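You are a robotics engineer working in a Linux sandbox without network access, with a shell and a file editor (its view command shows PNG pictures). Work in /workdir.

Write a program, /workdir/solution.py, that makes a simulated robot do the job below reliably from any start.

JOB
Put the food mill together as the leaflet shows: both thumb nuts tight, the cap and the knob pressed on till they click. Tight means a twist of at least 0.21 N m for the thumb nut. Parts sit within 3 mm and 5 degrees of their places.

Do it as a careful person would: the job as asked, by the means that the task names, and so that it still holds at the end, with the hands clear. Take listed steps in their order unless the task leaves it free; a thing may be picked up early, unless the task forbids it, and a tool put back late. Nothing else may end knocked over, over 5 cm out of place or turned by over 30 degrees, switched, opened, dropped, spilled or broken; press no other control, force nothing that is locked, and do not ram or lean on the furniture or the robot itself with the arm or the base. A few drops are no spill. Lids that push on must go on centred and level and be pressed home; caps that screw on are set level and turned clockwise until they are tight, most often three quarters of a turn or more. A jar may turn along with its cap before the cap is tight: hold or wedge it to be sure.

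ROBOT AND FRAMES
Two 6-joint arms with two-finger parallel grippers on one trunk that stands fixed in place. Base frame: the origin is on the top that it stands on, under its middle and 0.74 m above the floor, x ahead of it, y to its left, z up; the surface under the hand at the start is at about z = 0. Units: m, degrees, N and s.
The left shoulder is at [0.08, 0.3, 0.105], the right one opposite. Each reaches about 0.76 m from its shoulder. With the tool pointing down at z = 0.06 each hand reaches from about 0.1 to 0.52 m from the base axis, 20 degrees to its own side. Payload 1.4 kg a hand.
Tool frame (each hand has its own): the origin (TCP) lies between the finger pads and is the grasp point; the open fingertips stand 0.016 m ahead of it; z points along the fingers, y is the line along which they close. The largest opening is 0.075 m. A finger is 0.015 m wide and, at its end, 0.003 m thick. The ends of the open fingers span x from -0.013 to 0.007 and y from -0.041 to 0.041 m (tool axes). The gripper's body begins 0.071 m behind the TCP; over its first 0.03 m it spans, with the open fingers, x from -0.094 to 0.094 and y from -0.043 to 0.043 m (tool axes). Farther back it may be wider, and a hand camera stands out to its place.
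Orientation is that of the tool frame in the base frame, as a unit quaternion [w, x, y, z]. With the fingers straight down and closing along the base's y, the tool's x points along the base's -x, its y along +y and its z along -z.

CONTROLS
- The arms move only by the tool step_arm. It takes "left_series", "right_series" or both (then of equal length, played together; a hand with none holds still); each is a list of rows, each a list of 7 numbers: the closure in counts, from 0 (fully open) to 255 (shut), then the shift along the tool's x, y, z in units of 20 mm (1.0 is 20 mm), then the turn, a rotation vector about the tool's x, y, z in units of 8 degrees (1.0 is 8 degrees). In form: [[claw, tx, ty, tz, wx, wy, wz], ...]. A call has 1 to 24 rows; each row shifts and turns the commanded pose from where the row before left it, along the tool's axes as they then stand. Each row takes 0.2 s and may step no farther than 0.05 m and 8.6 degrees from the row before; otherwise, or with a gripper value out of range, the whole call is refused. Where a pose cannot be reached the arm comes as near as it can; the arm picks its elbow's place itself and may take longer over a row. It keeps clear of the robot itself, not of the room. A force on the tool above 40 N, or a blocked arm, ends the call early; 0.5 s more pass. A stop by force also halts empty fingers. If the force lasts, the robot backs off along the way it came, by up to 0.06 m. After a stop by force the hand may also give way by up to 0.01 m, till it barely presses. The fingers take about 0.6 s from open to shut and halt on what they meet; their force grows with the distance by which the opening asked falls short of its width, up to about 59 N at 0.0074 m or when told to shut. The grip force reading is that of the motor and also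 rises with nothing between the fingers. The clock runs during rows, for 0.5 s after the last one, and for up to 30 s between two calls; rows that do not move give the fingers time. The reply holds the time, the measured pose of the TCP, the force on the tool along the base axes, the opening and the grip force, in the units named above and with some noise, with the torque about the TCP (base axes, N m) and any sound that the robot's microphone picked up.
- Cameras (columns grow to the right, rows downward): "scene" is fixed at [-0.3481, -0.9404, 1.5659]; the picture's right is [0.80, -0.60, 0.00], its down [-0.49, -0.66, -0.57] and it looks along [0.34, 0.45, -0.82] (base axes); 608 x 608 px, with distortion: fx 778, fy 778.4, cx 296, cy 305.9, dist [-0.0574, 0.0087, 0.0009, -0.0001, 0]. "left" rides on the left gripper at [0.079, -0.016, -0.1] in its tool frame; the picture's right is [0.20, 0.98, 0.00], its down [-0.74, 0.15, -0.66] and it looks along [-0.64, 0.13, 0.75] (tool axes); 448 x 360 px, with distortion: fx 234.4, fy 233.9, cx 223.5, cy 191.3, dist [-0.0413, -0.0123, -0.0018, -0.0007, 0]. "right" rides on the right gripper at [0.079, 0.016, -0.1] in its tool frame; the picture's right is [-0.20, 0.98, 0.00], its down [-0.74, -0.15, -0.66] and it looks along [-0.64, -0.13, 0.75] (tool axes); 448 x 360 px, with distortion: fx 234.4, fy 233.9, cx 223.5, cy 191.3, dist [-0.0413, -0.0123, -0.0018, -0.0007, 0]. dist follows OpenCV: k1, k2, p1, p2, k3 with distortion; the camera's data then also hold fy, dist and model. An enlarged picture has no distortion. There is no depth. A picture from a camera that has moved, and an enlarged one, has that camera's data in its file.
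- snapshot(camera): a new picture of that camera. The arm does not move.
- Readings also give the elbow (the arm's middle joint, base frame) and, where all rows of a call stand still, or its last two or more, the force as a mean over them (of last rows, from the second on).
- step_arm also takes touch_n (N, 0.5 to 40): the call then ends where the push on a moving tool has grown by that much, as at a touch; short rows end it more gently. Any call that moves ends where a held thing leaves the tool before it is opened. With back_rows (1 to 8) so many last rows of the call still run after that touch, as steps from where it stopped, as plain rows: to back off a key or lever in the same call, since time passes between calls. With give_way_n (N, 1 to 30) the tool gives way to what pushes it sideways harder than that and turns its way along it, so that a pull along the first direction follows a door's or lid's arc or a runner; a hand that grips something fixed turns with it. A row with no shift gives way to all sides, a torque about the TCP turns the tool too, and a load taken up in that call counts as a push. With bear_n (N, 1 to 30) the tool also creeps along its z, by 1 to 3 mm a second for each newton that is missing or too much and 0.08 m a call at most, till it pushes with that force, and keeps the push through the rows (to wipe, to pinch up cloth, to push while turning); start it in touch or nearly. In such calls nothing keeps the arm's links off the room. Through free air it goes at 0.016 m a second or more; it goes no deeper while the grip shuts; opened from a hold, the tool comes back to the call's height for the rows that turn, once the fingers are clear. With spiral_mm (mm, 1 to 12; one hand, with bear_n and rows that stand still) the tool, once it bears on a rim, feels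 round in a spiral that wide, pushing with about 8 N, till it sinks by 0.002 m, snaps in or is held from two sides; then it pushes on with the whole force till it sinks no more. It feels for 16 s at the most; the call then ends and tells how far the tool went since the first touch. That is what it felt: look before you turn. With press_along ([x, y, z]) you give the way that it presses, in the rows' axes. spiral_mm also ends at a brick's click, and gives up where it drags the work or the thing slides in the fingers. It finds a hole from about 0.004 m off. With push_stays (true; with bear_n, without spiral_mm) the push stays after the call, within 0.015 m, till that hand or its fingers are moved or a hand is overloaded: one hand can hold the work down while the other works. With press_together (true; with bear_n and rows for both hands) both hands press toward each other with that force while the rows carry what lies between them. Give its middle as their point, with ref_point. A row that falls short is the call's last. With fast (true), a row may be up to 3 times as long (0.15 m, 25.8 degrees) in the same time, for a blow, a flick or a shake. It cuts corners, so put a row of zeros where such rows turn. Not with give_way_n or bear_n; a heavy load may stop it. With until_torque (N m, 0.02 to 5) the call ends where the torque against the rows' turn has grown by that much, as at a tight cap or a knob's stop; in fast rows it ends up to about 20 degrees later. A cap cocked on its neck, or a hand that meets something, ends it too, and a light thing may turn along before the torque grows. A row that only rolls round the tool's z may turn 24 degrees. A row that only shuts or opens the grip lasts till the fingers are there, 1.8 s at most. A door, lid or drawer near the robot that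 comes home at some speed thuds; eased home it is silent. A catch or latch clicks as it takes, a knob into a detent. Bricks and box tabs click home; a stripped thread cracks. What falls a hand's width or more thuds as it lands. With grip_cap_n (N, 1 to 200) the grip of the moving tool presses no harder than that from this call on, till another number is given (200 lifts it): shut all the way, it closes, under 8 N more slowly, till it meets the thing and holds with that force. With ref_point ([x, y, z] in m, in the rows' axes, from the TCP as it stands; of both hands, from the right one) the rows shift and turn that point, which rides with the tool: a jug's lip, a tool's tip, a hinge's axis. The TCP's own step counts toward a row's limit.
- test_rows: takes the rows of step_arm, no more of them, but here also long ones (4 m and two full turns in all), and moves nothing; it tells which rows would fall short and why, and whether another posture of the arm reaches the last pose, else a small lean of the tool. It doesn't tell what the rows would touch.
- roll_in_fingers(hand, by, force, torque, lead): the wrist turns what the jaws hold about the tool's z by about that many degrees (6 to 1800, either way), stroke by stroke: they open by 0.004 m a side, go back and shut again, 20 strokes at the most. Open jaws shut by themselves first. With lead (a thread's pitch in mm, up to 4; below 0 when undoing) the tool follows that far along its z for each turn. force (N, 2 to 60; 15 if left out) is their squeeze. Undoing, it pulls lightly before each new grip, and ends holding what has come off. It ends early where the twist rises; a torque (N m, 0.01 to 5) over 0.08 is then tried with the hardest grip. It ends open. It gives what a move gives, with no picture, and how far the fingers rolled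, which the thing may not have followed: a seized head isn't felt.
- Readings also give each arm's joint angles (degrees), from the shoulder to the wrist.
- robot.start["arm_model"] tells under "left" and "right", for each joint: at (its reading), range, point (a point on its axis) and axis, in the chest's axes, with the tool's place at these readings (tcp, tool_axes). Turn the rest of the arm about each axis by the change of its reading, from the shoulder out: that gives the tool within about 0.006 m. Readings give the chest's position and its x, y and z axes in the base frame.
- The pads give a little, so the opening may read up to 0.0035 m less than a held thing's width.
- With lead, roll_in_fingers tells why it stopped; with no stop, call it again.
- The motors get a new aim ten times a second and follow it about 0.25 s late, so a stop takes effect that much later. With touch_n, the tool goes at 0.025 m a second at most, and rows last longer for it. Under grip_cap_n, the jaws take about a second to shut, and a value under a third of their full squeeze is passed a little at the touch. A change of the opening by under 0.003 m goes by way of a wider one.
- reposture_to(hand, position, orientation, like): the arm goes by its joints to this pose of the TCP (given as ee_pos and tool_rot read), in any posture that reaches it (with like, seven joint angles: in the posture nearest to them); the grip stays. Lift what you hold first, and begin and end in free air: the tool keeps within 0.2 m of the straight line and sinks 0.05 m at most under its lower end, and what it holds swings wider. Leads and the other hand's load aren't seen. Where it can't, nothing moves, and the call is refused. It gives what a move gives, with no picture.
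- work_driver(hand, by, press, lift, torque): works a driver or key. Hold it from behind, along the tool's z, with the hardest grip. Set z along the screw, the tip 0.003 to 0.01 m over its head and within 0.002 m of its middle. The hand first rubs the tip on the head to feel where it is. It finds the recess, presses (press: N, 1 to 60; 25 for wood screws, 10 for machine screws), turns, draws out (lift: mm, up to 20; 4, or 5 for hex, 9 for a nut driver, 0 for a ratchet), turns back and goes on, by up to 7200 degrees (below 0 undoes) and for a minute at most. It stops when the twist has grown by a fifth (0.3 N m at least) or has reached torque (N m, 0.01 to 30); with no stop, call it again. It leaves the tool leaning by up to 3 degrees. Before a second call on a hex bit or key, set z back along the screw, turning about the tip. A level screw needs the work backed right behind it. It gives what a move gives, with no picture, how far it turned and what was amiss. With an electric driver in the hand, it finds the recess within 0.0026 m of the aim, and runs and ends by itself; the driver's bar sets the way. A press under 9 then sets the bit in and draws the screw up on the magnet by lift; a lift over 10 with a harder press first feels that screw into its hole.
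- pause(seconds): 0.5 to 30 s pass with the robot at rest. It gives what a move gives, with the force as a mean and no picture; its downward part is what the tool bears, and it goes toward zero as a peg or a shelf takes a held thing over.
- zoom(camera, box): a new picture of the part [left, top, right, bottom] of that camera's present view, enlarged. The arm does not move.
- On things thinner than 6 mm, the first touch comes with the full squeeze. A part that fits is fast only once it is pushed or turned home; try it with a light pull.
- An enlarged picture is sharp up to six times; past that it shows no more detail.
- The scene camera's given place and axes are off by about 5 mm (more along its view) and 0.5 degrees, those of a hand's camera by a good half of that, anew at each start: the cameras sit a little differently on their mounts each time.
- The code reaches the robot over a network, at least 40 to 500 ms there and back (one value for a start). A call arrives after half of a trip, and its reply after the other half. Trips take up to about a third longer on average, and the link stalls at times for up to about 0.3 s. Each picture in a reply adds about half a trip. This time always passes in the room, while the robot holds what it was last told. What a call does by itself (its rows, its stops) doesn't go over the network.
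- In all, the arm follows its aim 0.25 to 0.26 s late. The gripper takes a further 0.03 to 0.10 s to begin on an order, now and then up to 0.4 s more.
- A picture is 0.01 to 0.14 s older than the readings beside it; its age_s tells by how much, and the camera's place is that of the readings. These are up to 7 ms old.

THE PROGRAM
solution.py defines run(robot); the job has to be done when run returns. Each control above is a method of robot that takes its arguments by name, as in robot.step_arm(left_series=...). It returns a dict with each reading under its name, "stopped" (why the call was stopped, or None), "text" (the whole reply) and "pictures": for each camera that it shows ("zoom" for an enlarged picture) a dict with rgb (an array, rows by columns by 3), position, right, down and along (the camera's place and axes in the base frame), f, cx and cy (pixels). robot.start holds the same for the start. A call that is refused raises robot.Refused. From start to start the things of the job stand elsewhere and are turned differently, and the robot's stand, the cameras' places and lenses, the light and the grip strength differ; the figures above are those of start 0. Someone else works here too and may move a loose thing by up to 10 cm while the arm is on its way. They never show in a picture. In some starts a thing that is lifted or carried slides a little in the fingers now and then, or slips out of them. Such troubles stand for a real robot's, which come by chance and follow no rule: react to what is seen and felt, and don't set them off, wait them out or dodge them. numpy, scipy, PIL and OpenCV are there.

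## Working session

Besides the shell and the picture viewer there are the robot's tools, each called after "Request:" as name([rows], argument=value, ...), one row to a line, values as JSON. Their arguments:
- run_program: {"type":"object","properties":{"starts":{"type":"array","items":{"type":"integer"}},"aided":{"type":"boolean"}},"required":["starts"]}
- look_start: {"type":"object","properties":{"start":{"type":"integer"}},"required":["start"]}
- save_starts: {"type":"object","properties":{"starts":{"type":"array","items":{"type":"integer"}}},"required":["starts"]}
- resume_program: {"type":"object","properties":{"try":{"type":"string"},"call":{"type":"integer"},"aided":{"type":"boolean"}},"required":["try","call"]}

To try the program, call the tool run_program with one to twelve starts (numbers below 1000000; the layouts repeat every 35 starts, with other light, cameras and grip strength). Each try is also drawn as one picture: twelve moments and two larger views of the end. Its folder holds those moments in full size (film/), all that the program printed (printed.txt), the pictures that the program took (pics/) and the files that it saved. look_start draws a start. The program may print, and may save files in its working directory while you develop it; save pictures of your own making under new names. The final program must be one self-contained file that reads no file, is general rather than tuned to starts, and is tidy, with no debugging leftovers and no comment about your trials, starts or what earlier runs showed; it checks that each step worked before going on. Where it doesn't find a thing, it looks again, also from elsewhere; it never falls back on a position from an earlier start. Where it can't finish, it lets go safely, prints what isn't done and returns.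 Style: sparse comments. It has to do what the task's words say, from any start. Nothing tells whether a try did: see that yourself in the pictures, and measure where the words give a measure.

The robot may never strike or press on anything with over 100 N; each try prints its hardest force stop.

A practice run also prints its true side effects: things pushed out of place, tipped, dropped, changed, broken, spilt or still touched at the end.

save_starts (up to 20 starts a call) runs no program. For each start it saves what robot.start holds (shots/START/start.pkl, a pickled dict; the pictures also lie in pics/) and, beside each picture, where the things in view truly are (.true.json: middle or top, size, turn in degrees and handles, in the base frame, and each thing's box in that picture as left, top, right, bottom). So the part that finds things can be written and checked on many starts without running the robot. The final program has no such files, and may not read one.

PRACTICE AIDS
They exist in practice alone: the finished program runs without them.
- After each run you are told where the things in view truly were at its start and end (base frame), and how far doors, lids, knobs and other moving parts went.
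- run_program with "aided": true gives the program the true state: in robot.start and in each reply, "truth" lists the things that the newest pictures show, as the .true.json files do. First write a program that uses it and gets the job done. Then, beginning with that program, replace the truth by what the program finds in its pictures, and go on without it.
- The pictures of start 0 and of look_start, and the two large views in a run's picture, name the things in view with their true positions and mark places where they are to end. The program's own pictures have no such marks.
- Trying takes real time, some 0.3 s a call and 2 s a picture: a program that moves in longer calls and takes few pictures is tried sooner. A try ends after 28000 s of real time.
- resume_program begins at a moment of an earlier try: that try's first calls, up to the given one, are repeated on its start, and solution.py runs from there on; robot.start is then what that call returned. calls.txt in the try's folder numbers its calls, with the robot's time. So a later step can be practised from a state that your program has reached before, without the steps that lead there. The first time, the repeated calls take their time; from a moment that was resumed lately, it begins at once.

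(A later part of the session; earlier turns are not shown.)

```bash
cd /workdir; cat src/90_job.py
```

```text
# ---------------------------------------------------------------- the job

class Seat:
    """Where a part goes (mm): its place on the host, how far it slides on, how high over the seat it is clear of all."""

    def __init__(self, job, kind, host, x, z, travel, clear, sight):
        self.job, self.kind, self.host_kind, self.place = job, kind, host, shift([x * MM, 0, z * MM])
        self.travel, self.clear, self.sight = travel * MM, clear * MM, sight * MM
        self.turns = {'hopper': HALVES, 'bridge': HALVES, 'paddle': QUARTERS, 'crank': HALVES}.get(kind, ROUND)
        self.lean = 2 if kind == 'nut' else 8                                           # degrees, while it enters
        self.wobble = (9 if kind in ('nut', 'crank') else 4.5) * DEG                    # till it is fastened
        self.wiggle = {'hopper': 1.2, 'bridge': 1.2, 'crank': 31}.get(kind, 0) * DEG    # helps it on
        self.slack = (8 if kind == 'crank' else 3.5) * MM                               # from this height it drops home
        xs = [-ROD_X, ROD_X] if kind in ('hopper', 'bridge') else [0]
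        self.mouths = np.array([[x, 0, 56 * (kind == 'hopper')] for x in xs]) * MM

    def host(self):
        return next(b for b in [self.job.foot] + self.job.mounted if b.kind == self.host_kind)

    def frame(self):
        """The crank goes along the bridge, which bears it when the knob is pressed on; the paddle turns to suit."""
        T = self.host().T @ self.place
        return self.job.squared(T) if self.kind == 'crank' else T

    def marks(self, T):
        """Where to look at the part in this pose."""
        return move(T, self.mouths + (len(self.mouths) == 1) * SHAPES[self.kind].middle / 2)


# In the leaflet's order. The knob goes before the cap, which the crank could lever off while the knob is pressed on.
STEPS = [('tube', 'foot', -ROD_X, 28.5, 124.7, 140, 55), ('tube', 'foot', ROD_X, 28.5, 124.7, 140, 55),
         ('bowl', 'foot', 0, 29.2, 9, 31, 125), ('hopper', 'foot', 0, 68.7, 28.5, 45, 55),
         ('sieve', 'hopper', 0, 3, 12, 70, 95), ('paddle', 'sieve', 0, 3, 20.5, 68, 95),
         ('bush', 'paddle', 0, 25.3, 62, 74, 55), ('bridge', 'foot', 0, 127.2, 26, 46, 55),
         ('nut', 'foot', -ROD_X, 137.4, 15.8, 31, 45), ('nut', 'foot', ROD_X, 137.4, 15.8, 31, 45),
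         ('crank', 'paddle', 0, 65, 22.4, 35, 75), ('knob', 'crank', 62.4, 10.9, 20, 33, 50),
         ('cap', 'paddle', 0, 76, 11.4, 26, 45)]
NUT_PLAY = 8 * MM       # a nut drops freely to this height over its seat; there the thread begins
CAPTURE = 1.3 * MM      # from how far beside its guide a hole still finds it


class Job(Hands):
    home = None         # where the scene camera last saw the foot

    def squared(self, T):
        """This pose, turned about its own axis till it is in line with the foot."""
        return T @ turn(2, np.arctan2(*(self.foot.T[:3, 0] @ T[:3, 1::-1])))

    def find_stack(self):
        """Fits the stack to the scene camera's picture, in case it has been pushed or moved."""
        stack, others = self.stack(), self.standing() + [self.held(arm) for arm in self.loads]
        self.home = self.foot.T if self.home is None else self.home
        carry(stack, self.home @ inv(self.foot.T))
        view, fits = self.zoom(None, self.foot.middle, 0.24), []
        for widely in (False, True) if view and Outline(view, self.foot, others).share > 0.25 else ():
            if widely:
                poses, shifts = self.home @ turn(2, degrees(-60, 61, 2.5)), lattice(0.12, 3 * MM)
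                score = votes(view, FOOT, poses, shifts, 3 * MM, view.mask(view.obstacles(())))
                m, k = np.unravel_index(score.argmax(), score.shape)
                carry(stack, shift(shifts[k]) @ poses[m] @ inv(self.foot.T))
            level = loose(stack, self.foot.middle, [3, 3, 0.01], [0.01, 0.01, 2])
            fits.append((agreement(align([(view, b) for b in stack], [level], (5, 3, 1.5), others)) - 0.15 * widely, self.foot.T))
            if fits[-1][0] > 0.55:
                break
        fit, T = max(fits + [(0.4, self.home)], key=lambda found: found[0])
        log('stack', [round(f, 2) for f, _ in fits], (T - self.home)[:2, 3] / MM, rotvec(T @ inv(self.home))[2] / DEG)  # DEV
        if norm((T - self.home)[:3, 3]) > 5 * MM:
            carry(stack, self.home @ inv(self.foot.T))
            self.unseen = np.where(self.shadow(stack), self.floor, self.unseen)
        carry(stack, T @ inv(self.foot.T))
        self.home = T

    def watch(self, arm, seat, scatter=0.0):
        """Brings this arm's camera to where it has the seat in view, from another side than the working hand's."""
        worker, marks = self.other(arm), seat.marks(seat.frame() @ rise(seat.travel))
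        point = marks.mean(0) + UP * max(0.12 - marks[0, 2], 0) * (seat.kind != 'bowl')
        space = Space(stamp(self.heights(), [self.held(a) for a in self.loads]), arm, worker)
        q, cameras = self.outlooks(arm, space, point, 0.24, 0.62, 0.13)
        rays, own = cameras[:, :3, 3] - point, (worker.tool() @ worker.lens)[:3, 3] - point
        slope = 45 if seat.kind in ('sieve', 'paddle', 'bowl') else 68
        costs = (4 * norm(rays, axis=1) + 2 * abs(angle(rays, UP) - slope * DEG) - np.sin(angle(rays, own))
                 + 40 * np.maximum(0.07 - space.from_robot(q), 0) + 0.4 * travel_time(arm, q)
                 + scatter * (angle(rays, (arm.tool() @ arm.lens)[:3, 3] - point) < 20 * DEG))
        order = np.argsort(costs)[:30]
        blocked = [1 - np.mean([self.open_to(cameras[k], mark, 0.015, arm) for mark in marks]) for k in order]
        any(self.go(arm, q[k], space) for k in order[np.argsort(costs[order] + 3 * np.array(blocked))][:4])

    def measure(self, arm, part, seat):
        """Fits part and stack, as this arm has them, to enlarged pictures from all cameras. Gives how well the part fits."""
        mark(self, 'measure', arm, part, seat)  # DEV
        stack, marks, others = self.stack(), seat.marks(part.T), self.standing([part]) + [part]
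        own, *foreign = [list(filter(None, [self.zoom(eye, spot, seat.sight) for spot in marks]))
                         for eye in (arm, self.other(arm), None)]
        own += [self.snap(arm)] if not own or part.mesh.radius > 0.06 else []
        foreign = list(filter(None, foreign))
        views, holding, before = sum(foreign, own), arm in self.loads, part.T
        carry(stack + [part] * (not holding), best_step(stack, own, others, lattice(7 * MM, 0.75 * MM), MM))
        for group in foreign:
            carry(group, self.foot.T @ inv(self.home))
            shifts = lattice((6 if group[0].arm else 3) * MM, 0.75 * MM) @ group[0].T[:3, :3].T
            step = best_step(stack, group, others, shifts, MM)
            carry(group, inv(step))
        if holding:
            freedoms = [self.find_in_hand(arm, part, views, others)]
        else:
            tilts = part.T @ leaning(np.arange(4) * min(6, 0.3 / part.mesh.radius), min(6, 0.3 / part.mesh.radius)) @ inv(part.T)
            shifts = lattice(6 * MM, 1.2 * MM, np.arange(-2, 11) * 1.2 * MM)
            find_spin(part, views, 24)
            carry([part], best_step([part], views, others, shifts, 1.4 * MM, tilts))
            find_spin(part, views, 24)
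            freedoms = [loose([part], part.T[:3, 3], 2, 2)]
        freedoms += [loose(group, group[0].T[:3, 3], 1.5, 0.3) for group in foreign]
        freedoms.append(loose(stack, np.mean(marks, 0), [2, 2, 1], [0.15, 0.15, 1]))
        if seat.host_kind in ('sieve', 'paddle', 'crank'):
            if seat.kind == 'knob':
                find_spin(seat.host(), views, 24)
            freedoms.append(loose([seat.host()], seat.host().T[:3, 3], [0.5, 0.5, 0.3], [1, 1, 6]))
        outlines = align([(v, b) for v in views for b in stack + [part]], freedoms, (3, 1.8, 1), others, count=150)
        fit, backdrop = (agreement([o for o in outlines if (o.body is part) == wanted]) for wanted in (True, False))
        log('measure', part.kind, [len(g) for g in [own] + foreign], float(fit), float(backdrop), 'moved', (part.T - before)[:3, 3] / MM, rotvec(inv(arm.tool()) @ part.T @ inv(before) @ arm.tool()) / DEG, 'st', np.round((self.foot.T - self.home)[:3, 3] / MM, 1))  # DEV
        keep_fit(views, stack + [part], others, 'measure')  # DEV
        if holding:
            if backdrop < 0.3 or fit < 0.22:
                raise Trouble(f'the {part.kind} or the mill is not where it should be')
            self.loads[arm].T = inv(arm.tool()) @ part.T
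        return fit

    def course(self, arm, seat, twist, heights, nudges=np.eye(4)):
        """The postures in which the held part is at these heights over its seat."""
        poses = seat.frame() @ rise(np.atleast_1d(heights)) @ nudges @ twist
        hinges = poses[:, :3, 0] if seat.kind == 'bridge' else None
        q, _ = arm.lean(poses @ inv(self.loads[arm].T), move(poses, seat.mouths.mean(0)), 25, hinges)
        reached = np.isfinite(q).all(1)
        if reached.mean() < (1 if nudges.ndim == 2 else 0.4):
            raise Trouble(f'the seat of the {seat.kind} is out of reach')
        return q[reached]

    def offset(self, seat, part):
        """How far the part's holes are beside their axes at most, and how high they are over the seat."""
        P = move(inv(seat.frame()) @ part.T, seat.mouths)
        return min(norm((P - seat.mouths * way)[:, :2], axis=1).max() for way in (1, -1)), (P - seat.mouths)[:, 2]

    def height(self, arm, seat):
        return self.offset(seat, self.held(arm))[1].max()

    def slide(self, arm, seat, twist, height, pace=0.15):
        now = self.offset(seat, self.held(arm))[1].mean()
        arm.glide(self.course(arm, seat, twist, np.linspace(now, height, int(abs(now - height) / (4 * MM)) + 2)[1:]), pace)
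        return self.height(arm, seat)

    def centre(self, arm, seat, twist, height, sideways, tries):
        tool = arm.tool(self.course(arm, seat, twist, height)[0])
        return arm.settle(tool, move(self.loads[arm].T, seat.mouths), sideways, 2 * MM, tries)

    def hover(self, arm, seat, twist):
        self.find_stack()
        if not self.go(arm, self.course(arm, seat, twist, seat.clear)[0]):
            raise Trouble(f'there is no free way to the seat of the {seat.kind}')
        self.watch(self.other(arm), seat)
        self.measure(arm, self.held(arm), seat)
        self.slide(arm, seat, twist, seat.travel + 8 * MM, 0.25)
        checkpoint(self, 'hover_' + seat.kind, arm, seat, twist)  # DEV

    def line_up(self, arm, seat, twist):
        """Brings the held part just over its guide."""
        error = 0.0
        arm.anchor()
        for attempt in range(4):
            self.measure(arm, self.held(arm), seat)
            beside, heights = self.offset(seat, self.held(arm))
            if heights.min() < seat.travel + 5 * MM and max(beside, error) > 2.5 * MM:
                self.lift(arm, seat.travel + 11 * MM - heights.min())
                self.centre(arm, seat, twist, seat.travel + 9 * MM, 1.5 * MM, 2)
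            error = self.centre(arm, seat, twist, seat.travel + 4 * MM, 0.6 * MM, 4)
            log('line up', beside / MM, (heights - seat.travel) / MM, 'settled', error / MM)  # DEV
            if beside < 4 * MM and error < (1.5 + attempt / 2) * MM:
                return
        raise Trouble(f'the {seat.kind} cannot be lined up with its seat')

    def rub(self, arm, seat, twist, height, reach):
        """Bears lightly on the held part and draws it to and fro across its guide; gives its height."""
        phase = np.linspace(0, 1, 24)
        across = turn(2, np.pi * (phase + 2 * rng.random()))[:, :3, 0] * reach * np.sin(7 * np.pi * phase)[:, None]
        nudges = shift(across) @ turn(2, seat.wiggle * np.sin(4 * np.pi * phase))
        arm.trace(self.course(arm, seat, twist, height - 7 * MM, nudges))
        log('rubbed', height / MM, self.height(arm, seat) / MM, self.offset(seat, self.held(arm))[0] / MM, arm.force)  # DEV
        return self.height(arm, seat)

    def sidestep(self, seat, twist, misses):
        """The slightly shifted pose that is likeliest to find the guide, given where the holes have missed it."""
        nudges = shift(rng.normal(0, 1.3 * MM, (500, 3)) * [1, 1, 0]) @ turn(2, rng.normal(0, 0.5 * DEG, 500))
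        spots = move(nudges @ twist, seat.mouths)

        def near(others):
            return norm((others[:, None] - spots)[..., :2], axis=-1).max(-1) < CAPTURE

        return nudges[(near(spots) @ 0.15 ** near(np.array(misses)).sum(0)).argmax()] @ twist

    def descend(self, arm, seat, twist, bottom):
        """Slides the held part down its guide. Where it catches, it is rubbed, or raised and tried a little to one side."""
        height, snag, aim, misses = seat.travel, np.inf, twist, []
        while height > bottom + 2 * MM:
            goal = max(height - max(8 * MM, 0.8 * (seat.travel - height) * (height < snag - 3 * MM)), bottom - 4 * MM)
            height = self.slide(arm, seat, aim, goal, 0.08 if height > min(seat.travel, snag) - 4 * MM else 0.15)
            holes = move(inv(seat.frame()) @ self.held(arm).T, seat.mouths)
            log('slid', goal / MM, height / MM, np.round(holes[:, :2].ravel() / MM, 1), arm.force)  # DEV
            if height > max(goal + 4.5 * MM, bottom + 2 * MM):
                snag, misses = min(snag, height), misses * int(height > snag - 3 * MM) + [holes]
                if len(misses) > (6 if height > bottom + seat.slack + MM else 1):
                    break
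                if seat.wiggle and len(misses) % 2:
                    height = self.rub(arm, seat, aim, height, (3.5 + len(misses) / 2) * MM)
                else:
                    aim = self.sidestep(seat, twist, misses)
                    arm.relax()
                    self.slide(arm, seat, aim, height + 4 * MM)
                    self.centre(arm, seat, aim, height + 2.5 * MM, 0.5 * MM, 3)
                    log('pecked', height / MM, np.round(aim[:2, 3] / MM, 1), np.round(move(inv(seat.frame()) @ self.held(arm).T, seat.mouths)[0] / MM, 1))  # DEV
            elif height > bottom + 6 * MM:
                self.centre(arm, seat, aim, self.offset(seat, self.held(arm))[1].mean(), MM, 1)
        return height

    def lower(self, arm, seat, twist, bottom=0.0):
        for attempt in range(3):
            self.line_up(arm, seat, twist)
            height = self.descend(arm, seat, twist, bottom)
            if height > bottom + 3 * MM or seat.kind == 'nut':
                self.measure(arm, self.held(arm), seat)
                height = self.height(arm, seat)
                log('reached', height / MM)  # DEV
            if height < bottom + seat.slack:
                return
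            self.slide(arm, seat, twist, seat.travel + 6 * MM, 0.2)
            self.watch(self.other(arm), seat, 2)
        raise Trouble(f'the {seat.kind} does not go down onto its seat')

    def clicked(self):
        return bool(self.sounds) and self.sounds[-1] != 'pop'

    def press_on(self, arm, seat, twist):
        self.sounds.clear()
        self.lower(arm, seat, twist, seat.travel - 8 * MM)
        for depth in np.arange(5, 36, 6) * MM:
            if not self.clicked():
                height = self.slide(arm, seat, twist, -depth, 0.12)
                log('pressed', depth / MM, height / MM, arm.force)  # DEV
        arm.relax()
        if not self.clicked():
            raise Trouble(f'the {seat.kind} does not click home')

    def seated(self, arm, seat, part, bottom=0.0):
        """Looks, if in doubt also from another side, whether the part is down on its seat."""
        for attempt in range(2):
            if attempt:
                self.watch(self.other(arm), seat, 2)
            fit = self.measure(arm, part, seat)
            beside, heights = self.offset(seat, part)
            tilt = angle(part.T[:3, 2], self.foot.T[:3, 2])
            log('seated?', seat.kind, float(fit), beside / MM, heights / MM, float(tilt / DEG))  # DEV
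            if fit > 0.3 and beside < 4 * MM and abs(heights - bottom).max() < 3 * MM and tilt < seat.wobble:
                return True
        return False

    def insert(self, arm, seat, twist):
        """Sets the held part on its seat and lets go of it. Gives the part if it is well seated."""
        self.hover(arm, seat, twist)
        pressed, bottom = seat.kind in ('cap', 'knob'), NUT_PLAY * (seat.kind == 'nut')
        if pressed:
            self.press_on(arm, seat, twist)
        else:
            self.lower(arm, seat, twist, bottom)
        part = self.let_go(arm)
        if not (self.clicked() if pressed else self.seated(arm, seat, part, bottom)):
            raise Trouble(f'the {seat.kind} is not well seated')
        if part.kind in ('tube', 'hopper', 'bridge'):       # the rods hold these closer to their seats than pictures tell
            part.T = seat.frame() @ twist
        if part.kind not in UNROUND:
            part.T = self.squared(part.T)
        self.mounted.append(part)
        return part

    def drop_load(self, arm, seat):
        """Notes where a part that left the fingers is likely to be, and draws the hand away."""
        part = self.held(arm)
        del self.loads[arm]
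        self.last_seen[part.kind] = part.middle
        mark(self, 'drop_load', arm, part)  # DEV
        arm.grip(part.grip.opening)
        self.lift(arm, max(self.clearance(part), 0.03))
        beside, heights = self.offset(seat, part) if seat else (1, None)
        ground = self.floor.ravel()[cells(part.middle)]
        carry([part], rise(-heights.mean() if beside < 0.012 else ground - move(part.T, part.mesh.points)[:, 2].min()))
        self.parts.append(part)

    def recover(self, seat, twist, keep):
        """Draws the hands away from the mill. A part that is still held is kept or laid aside."""
        for arm in list(self.loads):
            try:
                if not self.loads[arm].grip.holds(arm.width):
                    raise Slip
                if twist is not None:
                    beside, heights = self.offset(seat, self.held(arm))
                    if beside < 0.04 and heights.min() < seat.clear - 3 * MM:
                        self.lift(arm, seat.clear - heights.min())
                self.park(self.other(arm))
                if keep:
                    self.park(arm)
                else:
                    self.lay_aside(arm)
            except Slip:
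                self.drop_load(arm, seat)

    def mount(self, seat):
        """Fetches a part and sets it on its seat, by way of a rest if it has to be gripped anew."""
        part, twist, troubles, upset, fresh, self.shunned = None, None, 0, False, True, []
        for attempt in range(14):
            try:
                if upset:
                    self.recover(seat, twist, fresh and twist is not None)
                upset, fresh = False, not self.loads
                if fresh:
                    twist = None
                    part = self.locate(seat.kind, lambda b: norm(b.middle - seat.frame()[:3, 3]) - self.on_stack(b),
                                       0.45 if troubles < 4 else 0.58)
                    if part is None:
                        break
                    plan = self.plan(part, seat, troubles / 2)
                    self.pick(plan, part)
                    if not plan.final:
                        self.put_down(plan.arm, plan.goal)
                        continue
                    twist = plan.goal
                return self.insert(plan.arm, seat, twist)
            except SETBACKS as trouble:
                log('TROUBLE', trouble, '' if isinstance(trouble, Trouble) else 'CRASH ' + __import__('traceback').format_exc())  # DEV
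                upset, troubles = True, troubles + 1
        self.recover(seat, twist, False)
        raise Trouble(f'the {seat.kind} ' + ('could not be put on' if part else 'is not to be found'))

    def stroke(self, arm, seat, nut, raised=0.0):
        """The longest run of postures in which this hand turns clockwise about the nut."""
        space, runs = Space(self.heights([nut]), arm, self.other(arm), self.other(arm).parked), [(0, np.zeros((0, 6)))]
        for pitch in (0, -6, 6, -12, -18):
            grasp = rise(0.0125 + raised) @ DOWN @ turn(1, pitch * DEG) @ rise(-0.011)
            q = arm.solve(seat.frame() @ turn(2, degrees(360, -361, -7.5)) @ grasp)
            ok = arm.leeway(q) > 3
            ok[ok] = space.clear(q[ok], 2 * MM, 0.05, under=0) & (space.from_robot(q[ok]) > 0.015)
            runs += [(b - a - abs(pitch) / 2, q[a:b]) for a, b in np.flatnonzero(np.diff(np.r_[0, ok, 0])).reshape(-1, 2)]
        return max(runs, key=lambda run: run[0])[1]

    def grip_nut(self, arm, path, at, force):
        """Opens, goes back to this posture of the stroke and grips."""
        arm.grip(0.05)
        arm.anchor()
        now = abs(path - arm.q).max(1).argmin()
        if now != at:
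            arm.glide(path[np.linspace(now, at, abs(now - at) + 1).astype(int)[1:]], 2.7, fast=True)
        arm.settle(arm.tool(path[at]), sideways=1.5 * MM, height=2 * MM, tries=3)
        arm.grip(0, grip_cap_n=force)
        if not GRIPS['nut'].holds(arm.width):
            raise Trouble('the fingers missed the nut')

    def tighten(self, arm, seat, path):
        """Turns on in small steps with a hard grip, till the wrist's lag and its torque both show a firm twist."""
        self.grip_nut(arm, path, len(path) // 3, 200)
        start, axis = arm.tool(), seat.frame()
        for turned in degrees(3, 31, 2.5):
            arm.trace(np.array([arm.solve(spin(-turned * axis[:3, 2], axis[:3, 3]) @ start)] * 3))
            lag = abs(arm.aim - arm.reading)[5]
            log('tighten', turned / DEG, lag / DEG, arm.moment[2], true('nut'))  # DEV
            if lag > 3.5 * DEG and arm.moment[2] > 0.5 or lag > 4.8 * DEG:
                arm.relax()
                return True
        return False

    def screw_down(self, seat, nut):
        """Runs the nut down stroke by stroke and tightens it."""
        for attempt in range(4):
            self.find_stack()
            arm = max(self.arms, key=lambda a: len(self.stroke(a, seat, nut)) - 10 * norm((a.base - nut.middle)[:2]))
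            try:
                path, tight = self.stroke(arm, seat, nut), False
                if len(path) < 6:
                    raise Trouble('no hand can turn the nut')
                self.park(self.other(arm))
                arm.grip(0.05)
                self.approach(arm, arm.tool(path[len(path) // 2]), 'nut')
                self.measure(arm, nut, seat)
                path = max(self.stroke(arm, seat, nut, attempt * 1.3 * MM), path[:6], key=len)
                path = path[attempt * len(path) // 8:]
                log('stroke', arm.name, len(path))  # DEV
                self.follow(arm, arm.tool(path[len(path) // 2]) @ rise(-np.linspace(0.035, 0, 5)))
                for _ in range(420 // len(path)):
                    self.grip_nut(arm, path, 0, 15)
                    reply = arm.glide(path[1:], 2.7, fast=True, until_torque=0.15)
                    log('turned', np.round((inv(seat.frame()) @ arm.tool())[:3, 3] / MM, 1), arm.moment[2], true('nut'))  # DEV
                    tight = reply['stopped'] and self.tighten(arm, seat, path)
                    if tight:
                        break
            except Trouble as trouble:
                log('TROUBLE', trouble)  # DEV
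            arm.grip(0.05, grip_cap_n=200)
            self.back_off(arm)
            if tight:
                carry([nut], seat.frame() @ rise(MM) @ inv(nut.T))
                if self.seated(arm, seat, nut):
                    return
        raise Trouble('a thumb nut is not tight')

    def hardship(self, part, obstacles):
        """The least cost of taking the part if these bodies stood there too."""
        parts, self.parts, self.squeeze, self.shunned = self.parts, self.parts + obstacles, part.middle, []
        cost = self.takes(part, GRIPS[part.kind], self.spaces(part)).min()
        self.parts, self.squeeze = parts, None
        return cost

    def make_room(self):
        """Moves the small parts that the mill would shut in as it grows."""
        mill = [Body(SHAPES[kind], self.foot.T @ shift([x * MM, 0, z * MM])) for kind, host, x, z, *_ in STEPS if host == 'foot']
        for part in [b for b in self.parts if b.kind in ('bush', 'nut', 'knob', 'cap')]:
            later = self.hardship(part, mill)
            log('later', part.kind, float(later), float(self.hardship(part, [])))  # DEV
            if later > 12 and norm((part.middle - self.foot.middle)[:2]) < 0.2:
                try:
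                    if self.inspect(part)[0]:
                        plan = self.plan(part, None, 0)
                        self.pick(plan, part)
                        self.put_down(plan.arm, plan.goal)
                except Trouble as trouble:
                    log('TROUBLE', trouble)  # DEV
                    self.recover(None, None, False)

    def assemble(self):
        self.get_bearings()
        log('parts', *[f'{b.kind}{b.middle}' for b in self.parts])  # DEV
        checkpoint(self, 'step_')  # DEV
        self.make_room()
        for step in STEPS:
            self.do(Seat(self, *step))

    def do(self, seat):
        checkpoint(self, f'step{len(self.mounted)}')  # DEV
        log('=== step', len(self.mounted), seat.kind)  # DEV
        part = self.mount(seat)
        if seat.kind == 'nut':
            self.screw_down(seat, part)
        log('TRUE', true(seat.kind))  # DEV

    def stand_clear(self):
        """Lays down whatever is held and draws both arms back."""
        for arm in self.arms:
            for action in ([self.lay_aside] if arm in self.loads else []) + [self.park]:
                try:
                    action(arm)
                except Trouble as trouble:
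                    print(f'While standing clear: {trouble}.')


def run(robot):
    robot = Tape(robot)  # DEV
    job = Job(robot)
    try:
        job.assemble()
    except (*SETBACKS, robot.Refused) as trouble:
        left = [step[0] for step in STEPS[len(job.mounted):]]
        print(f'Not done: {trouble}. Parts still to be put on: {", ".join(left) or "none"}.')
        log('GAVE UP', trouble, '' if isinstance(trouble, Trouble) else 'CRASH ' + __import__('traceback').format_exc())  # DEV
    except Exception:  # DEV
        import traceback; log(traceback.format_exc()); print('FAILED')  # DEV
    else:
        print('The food mill is put together.')
    job.stand_clear()
    log('END')  # DEV
```

```bash
cd /workdir; cat src/40_arm.py; cat /tmp/cap.py
```

```text
# ---------------------------------------------------------------- arms

LOW = np.array([-148, -88, 24, -88, -88, -118]) * DEG      # the elbow is kept from stretching out
HIGH = np.array([148, 118, 175, 88, 88, 118]) * DEG
BAND = np.array([0.3, 0.45, 0.5, 0.5, 0.4, 0.4]) * DEG      # by how much friction makes the joints trail
DOWN = turn(1, np.pi)
ZEROED = np.array([0, 25, 76, 79, 0, 0]) * DEG              # the posture in which the read position is about right
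DOUBT = np.r_[np.array([0.7, 0.9, 1.1, 2, 2, 2.7]) * DEG, [3.5 * MM] * 3]
OPENING = 0.075
# Links as rods (mm): the frame that carries one, its ends, its radius.
LIMBS = [(0, (0, 0, -100), (0, 0, -50), 33), (0, (21, -1, -2), (21, 1, -2), 43), (1, (0, 0, 30), (0, 0, 264), 38),
         (2, (0, 0, 0), (45, 0, 50), 48), (2, (45, 0, 55), (245, 0, 60), 34), (3, (48, 0, -74), (-8, 0, -74), 36),
         (3, (0, 0, 0), (0, 0, -40), 38)]
MAST = [((0, 0, -20), (0, 0, 15), 48), ((0, 0, 15), (-5, 0, 65), 38), ((0, 0, 50), (-135, 0, 520), 22)]
LINKS = [Mesh(*[rod(a, b, r, ends=r / 2) for frame, a, b, r in LIMBS if frame == k]) for k in range(4)]


def to_segment(P, a, b):
    t = np.clip(((P - a) * (b - a)).sum(-1) / ((b - a) ** 2).sum(-1), 0, 1)
    return norm(P - a - t[..., None] * (b - a), axis=-1)


class Arm:
    """One arm. q are its true joint angles: the readings plus the calibrated offsets."""

    def __init__(self, robot, name, report):
        self.robot, self.name, self.report = robot, name, report
        self.side = 1 if name == 'left' else -1
        start = robot.start
        joints = start['arm_model'][name]['point']
        self.base = np.round(np.add(start['chest position'], [*joints[0][:2], joints[1][2]]), 3)
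        self.errors, self.offset, self.drift = np.zeros(9), np.zeros(6), np.zeros(3)
        self.claw, self.hands, self.parked = 0, {}, np.array([self.side * 25, -38, 112, 80, 0, 0]) * DEG
        self.read(start)
        self.aim, self.adrift, self.rows = self.reading.copy(), True, 0
        self.given_lens = inv(self.chain(self.reading)[-1]) @ camera_pose(start['pictures'][name])
        self.lens = self.given_lens.copy()

    def chain(self, q):
        """The frames of column, upper arm, forearm, wrist and tool."""
        column = shift(self.base + self.drift) @ turn(2, q[..., 0])
        upper = column @ shift([0.02, 0, 0]) @ turn(1, q[..., 1])
        fore = upper @ rise(0.264) @ turn(1, q[..., 2] - np.pi / 2)
        wrist = fore @ shift([0.245, 0, 0.06]) @ turn(1, q[..., 3] - np.pi / 2)
        tool = wrist @ rise(-0.074) @ turn(0, -q[..., 4]) @ turn(2, -q[..., 5]) @ shift([-0.044, 0, -0.1663]) @ DOWN
        return column, upper, fore, wrist, tool

    def tool(self, q=None):
        return self.chain(self.q if q is None else q)[-1]

    def solve(self, T):
        """Joint angles for tool poses; NaN where out of reach."""
        x, y, z = np.moveaxis(move(T, [-0.044, 0, -0.1663]) - self.base - self.drift, -1, 0)
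        swing = np.arctan2(y, x)
        M = turn(2, -swing) @ T @ DOWN
        pitch = np.arctan2(M[..., 0, 2], M[..., 2, 2])
        u, v, fore = np.hypot(x, y) - 0.02 + 0.074 * np.sin(pitch), z + 0.074 * np.cos(pitch), np.hypot(0.245, 0.06)
        cosine = (u * u + v * v - 0.264 ** 2 - fore ** 2) / (2 * 0.264 * fore)
        bend = np.arccos(np.where(abs(cosine) < 1, cosine, np.nan))
        shoulder = np.arctan2(u, v) - np.arctan2(fore * np.sin(bend), 0.264 + fore * np.cos(bend))
        elbow = bend + np.arctan2(0.06, 0.245)
        return np.stack([swing, shoulder, elbow, pitch + np.pi - shoulder - elbow,
                         np.arcsin(np.clip(M[..., 1, 2], -1, 1)), np.arctan2(-M[..., 1, 0], M[..., 1, 1])], -1)

    def leeway(self, q):
        """Degrees to the nearest joint limit. The wrist has to stay ahead of the column, too."""
        q = q - self.offset
        upper, fore, wrist = np.moveaxis(np.cumsum(q[..., 1:4], -1), -1, 0)
        ahead = 0.264 * np.sin(upper) + 0.245 * np.sin(fore) - 0.06 * np.cos(fore) + 0.074 * np.sin(wrist)
        return np.nan_to_num(np.minimum(np.minimum(q - LOW, HIGH - q).min(-1), 4 * (ahead - 0.02)) / DEG, nan=-90)

    def lean(self, T, pivots, most, hinges=None):
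        """Joint angles for tool poses that lean outward about the pivots as little as they must, and that lean."""
        axes = np.cross(unit((T[:, :3, 3] - self.base) * [1, 1, 0]), UP)
        if hinges is not None:
            axes = hinges * np.where((hinges * axes).sum(1) < 0, -1, 1)[:, None]
        q, leans, k = np.full((len(T), 6), np.nan), np.full(len(T), np.inf), np.arange(len(T))
        for lean in np.arange(0, most + 0.1, 2 if len(T) > 60 else 0.5):
            if len(k):
                R = Rotation.from_rotvec(lean * DEG * axes[k]).as_matrix()
                found = self.solve(shift(pivots[k]) @ pose(R, 0 * pivots[k]) @ shift(-pivots[k]) @ T[k])
                good = self.leeway(found) > 0.8
                q[k[good]], leans[k[good]], k = found[good], lean, k[~good]
        return q, leans

    def sway(self, q):
        """The twist that each of the arm's errors gives the tool."""
        nudges = 1e-5 * np.eye(6)
        steps = self.tool(q + nudges) @ inv(self.tool(q))
        back = (self.tool(ZEROED + nudges) - self.tool(ZEROED))[:, :3, 3]
        return np.c_[np.c_[steps[:, :3, 3] - back, rotvec(steps)].T / 1e-5, np.eye(6, 3)]

    def correct(self, errors):
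        """errors: the joints' offsets, and the tool's shift in the zeroed posture."""
        self.errors, self.offset = errors, errors[:6]
        self.drift = errors[6:] - (self.tool(ZEROED + self.offset) - self.tool(ZEROED))[:3, 3]

    def hand(self, width=None):
        mm = int(round((self.width if width is None else width) / MM))
        if mm not in self.hands:
            self.hands[mm] = gripper(mm, self.side)
        return self.hands[mm]

    def bodies(self):
        return [Body(mesh, T) for mesh, T in zip(LINKS + [self.hand()], self.chain(self.q))]

    def limbs(self, q):
        frames = self.chain(q)
        return [(move(frames[k], np.multiply(a, MM)), move(frames[k], np.multiply(b, MM)), r * MM) for k, a, b, r in LIMBS]

    def pedestal(self):
        """The rod around the arm's foot plate that the robot's own guard keeps the hands out of."""
        return (*(self.base + self.drift + np.array([[5, -74, -62], [5, 74, -62]]) * MM), 33 * MM)

    def balls(self, q, width=OPENING):
        """Spheres that cover the hand at this opening: centres and radii."""
        y = width / MM / 2
        half = np.array([[-4, max(y + 16.5, 32), -64, 16], [-73, 39, -67, 36], [-4, y + 4.5, -27, 17], [0, y - 0.5, 10, 12]])
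        spots = np.vstack([[80, -20 * self.side, -109, 21], [40, -10 * self.side, -112, 12], [-40, 0, -117, 38],
                           [-44, 0, -166, 40], half, half * [1, -1, 1, 1]]) * MM
        return move(self.tool(q), spots[:, :3]), spots[:, 3]

    @property
    def q(self):
        return self.reading + self.offset

    def read(self, reply):
        name, sign = self.name, -self.side
        j = reply[name + '_joint angles']
        q = np.array([sign * j[0], j[1], j[3], j[4], sign * (j[5] - 90), sign * j[6]]) * DEG
        self.reading = self.solve(pose(self.chain(q)[-1][:3, :3], reply[name + '_ee_pos'] + self.drift))
        if not abs(self.reading - q).max() < DEG:
            self.reading = q
        self.width = max(reply[name + '_gripper_width'], 0.0)
        self.force, self.moment = np.array(reply[name + '_ft_force']), np.array(reply[name + '_moment'])

    def call(self, control, **args):
        try:
            reply = getattr(self.robot, control)(**args)
        except self.robot.Refused as refusal:
            raise Trouble(f'the robot refused a move ({refusal})') from None
        self.report(reply)
        return reply

    def series(self, aims):
        poses = self.chain(np.vstack([self.aim, aims]))[-1]
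        steps = inv(poses[:-1]) @ poses[1:]
        rows = np.c_[steps[:, :3, 3] / 0.02, rotvec(steps) / (8 * DEG)].tolist()
        return {self.name + '_series': [[self.claw, *row] for row in rows]}

    def allows(self, path):
        """Whether the robot's own guard lets the arm through these postures."""
        try:
            return 'short' not in self.robot.test_rows(**self.series(path - self.offset))['text']
        except self.robot.Refused:
            return True

    def send(self, aims, **options):
        """Plays joint aims (as read) as rows; a row that would be too long is divided."""
        corners, most = np.vstack([self.aim, aims]), 3 if options.get('fast') else 1
        poses = self.chain(corners)[-1]
        steps = inv(poses[:-1]) @ poses[1:]
        counts = np.maximum(norm(steps[:, :3, 3], axis=1) / 0.049, norm(rotvec(steps), axis=1) / (8.45 * DEG)) / most
        counts = np.where(counts < 1, 1, 1.2 * counts + 1).astype(int)
        aims = np.vstack([np.linspace(a, b, n + 1)[1:] for a, b, n in zip(corners, aims, counts)])
        self.rows += len(aims)
        for first in range(0, len(aims), 24):
            reply = self.call('step_arm', **self.series(aims[first:first + 24]), **options)
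            self.aim = aims[first:first + 24][-1]
            if reply['stopped'] or 'out of reach' in reply['text']:
                self.aim, self.adrift = self.reading.copy(), True
                break
        if 'left the tool' in (reply['stopped'] or ''):
            raise Slip(f'the {self.name} hand lost what it held')
        return reply

    def trace(self, path, **options):
        """One row for each of these joint angles, leading each joint by its friction."""
        last, lead, aims = self.reading, self.aim - self.reading, []
        for q in path - self.offset:
            lead = np.clip(lead + 2.0 * (q - last), np.minimum(lead, -BAND), np.maximum(lead, BAND))
            lead = lead if len(path) < 3 else (lead + np.clip(lead, -BAND, BAND)) / 2
            aims.append(np.clip(q + lead, LOW + 0.2 * DEG, HIGH - 0.2 * DEG))
            last = q
        return self.send(np.array(aims), **options)

    def glide(self, path, pace=1.0, **options):
        """Goes smoothly from where the arm is through these joint angles."""
        corners = np.vstack([self.q, path])
        at = np.linspace(0, len(corners) - 1, 8 * len(corners) + 40)
        dense = np.transpose([np.interp(at, range(len(corners)), joint) for joint in corners.T])
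        poses = self.tool(dense)
        effort = np.max([norm(np.diff(poses[:, :3, 3], axis=0), axis=1) / 0.04, abs(np.diff(dense, axis=0)).max(1) / (7 * DEG),
                         norm(rotvec(inv(poses[:-1]) @ poses[1:]), axis=1) / (6.8 * DEG)], axis=0)
        done = np.r_[0, np.cumsum(effort + 1e-9)]
        count = int(np.ceil(done[-1] / pace))
        strides = np.r_[0.2, 0.55, np.ones(count - 1), 0.6, 0.3, 0.1] if count > 1 else np.ones(2)
        marks = np.cumsum(strides) / strides.sum() * done[-1]
        return self.trace(np.transpose([np.interp(marks, done, joint) for joint in dense.T]), **options)

    def straight(self, T, pace=0.3, **options):
        path = self.solve(between(self.tool(), T, np.linspace(0, 1, 9)[1:]))
        if np.isnan(path).any():
            raise Trouble('a pose is out of reach')
        return self.glide(path, pace, **options)

    def settle(self, T, points=((0, 0, 0),), sideways=0.8 * MM, height=1.5 * MM, tries=6):
        """Corrects till these points of the tool are as near to their places as asked."""
        for attempt in range(tries + 1):
            off = move(T, points) - move(self.tool(), points)
            error = norm(off[:, :2], axis=1).max()
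            if attempt == tries or max(error / sideways, abs(off[:, 2]).max() / height) < 1 + 0.12 * attempt:
                return error
            self.straight(T)

    def strain(self):
        """How far the tool is held back from where it is told to be."""
        return norm((self.tool(self.aim) - self.tool(self.reading))[:3, 3])

    def relax(self):
        """In touch: takes the push off."""
        for _ in range(2):
            if (abs(self.aim - self.reading) > 1.5 * BAND).any():
                self.send(np.linspace(self.aim, self.reading, 4)[1:])

    def anchor(self):
        """In free air: sets the robot's commanded pose anew. It is unknown after a stop, and strays over many rows."""
        if self.adrift or self.rows > 50:
            q, sign = np.clip(self.reading if self.adrift else self.aim, LOW + DEG / 2, HIGH - DEG / 2), -self.side
            T, j, self.adrift, self.rows = self.chain(q)[-1], q / DEG, False, 0
            with suppress(Trouble):
                self.call('reposture_to', hand=self.name, position=(T[:3, 3] - self.drift).tolist(),
                          orientation=np.roll(Rotation.from_matrix(T[:3, :3]).as_quat(), 1).tolist(),
                          like=[sign * j[0], j[1], 0.0, j[2], j[3], sign * j[4] + 90, sign * j[5]])
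                self.aim = q

    def grip(self, width, **options):
        self.claw = int(round(255 * (1 - np.clip(width / OPENING, 0, 1))))
        return self.send(np.array([self.aim] * 2), **options)
import sys; sys.path.insert(0,'/workdir/dev')
from mill import *
import re
for run in sys.argv[1:]:
    R=Replay(run); L=open(R.dir+'/log.txt').read().splitlines(); line=run[2:]+' '; kind=None
    for l in L:
        if '=== step' in l: kind=l.split()[-1]; line+=('\n   '+kind+': ' if kind in('cap','knob') else '')
        if kind in('cap','knob') and (' pressed ' in l or 'HEARD' in l or 'TROUBLE' in l):
            k=int(l.split('#')[1].split()[0]); d=R.calls[k-1][2]
            if 'HEARD' in l: line+='*'; continue
            if 'TROUBLE' in l: line+=' || '; continue
            t=[t for t in d['truth'] if t['name'].endswith(kind)]; h='right' if 'right_series' in R.calls[k-1][1] else 'left'
            line+=f"{d[h+'_ft_force'][2]:.0f}N"+(f",{t[0]['centre'][2]*1000:.0f},{t[0]['tilt']}° " if t else ' ')
    print(line)
```

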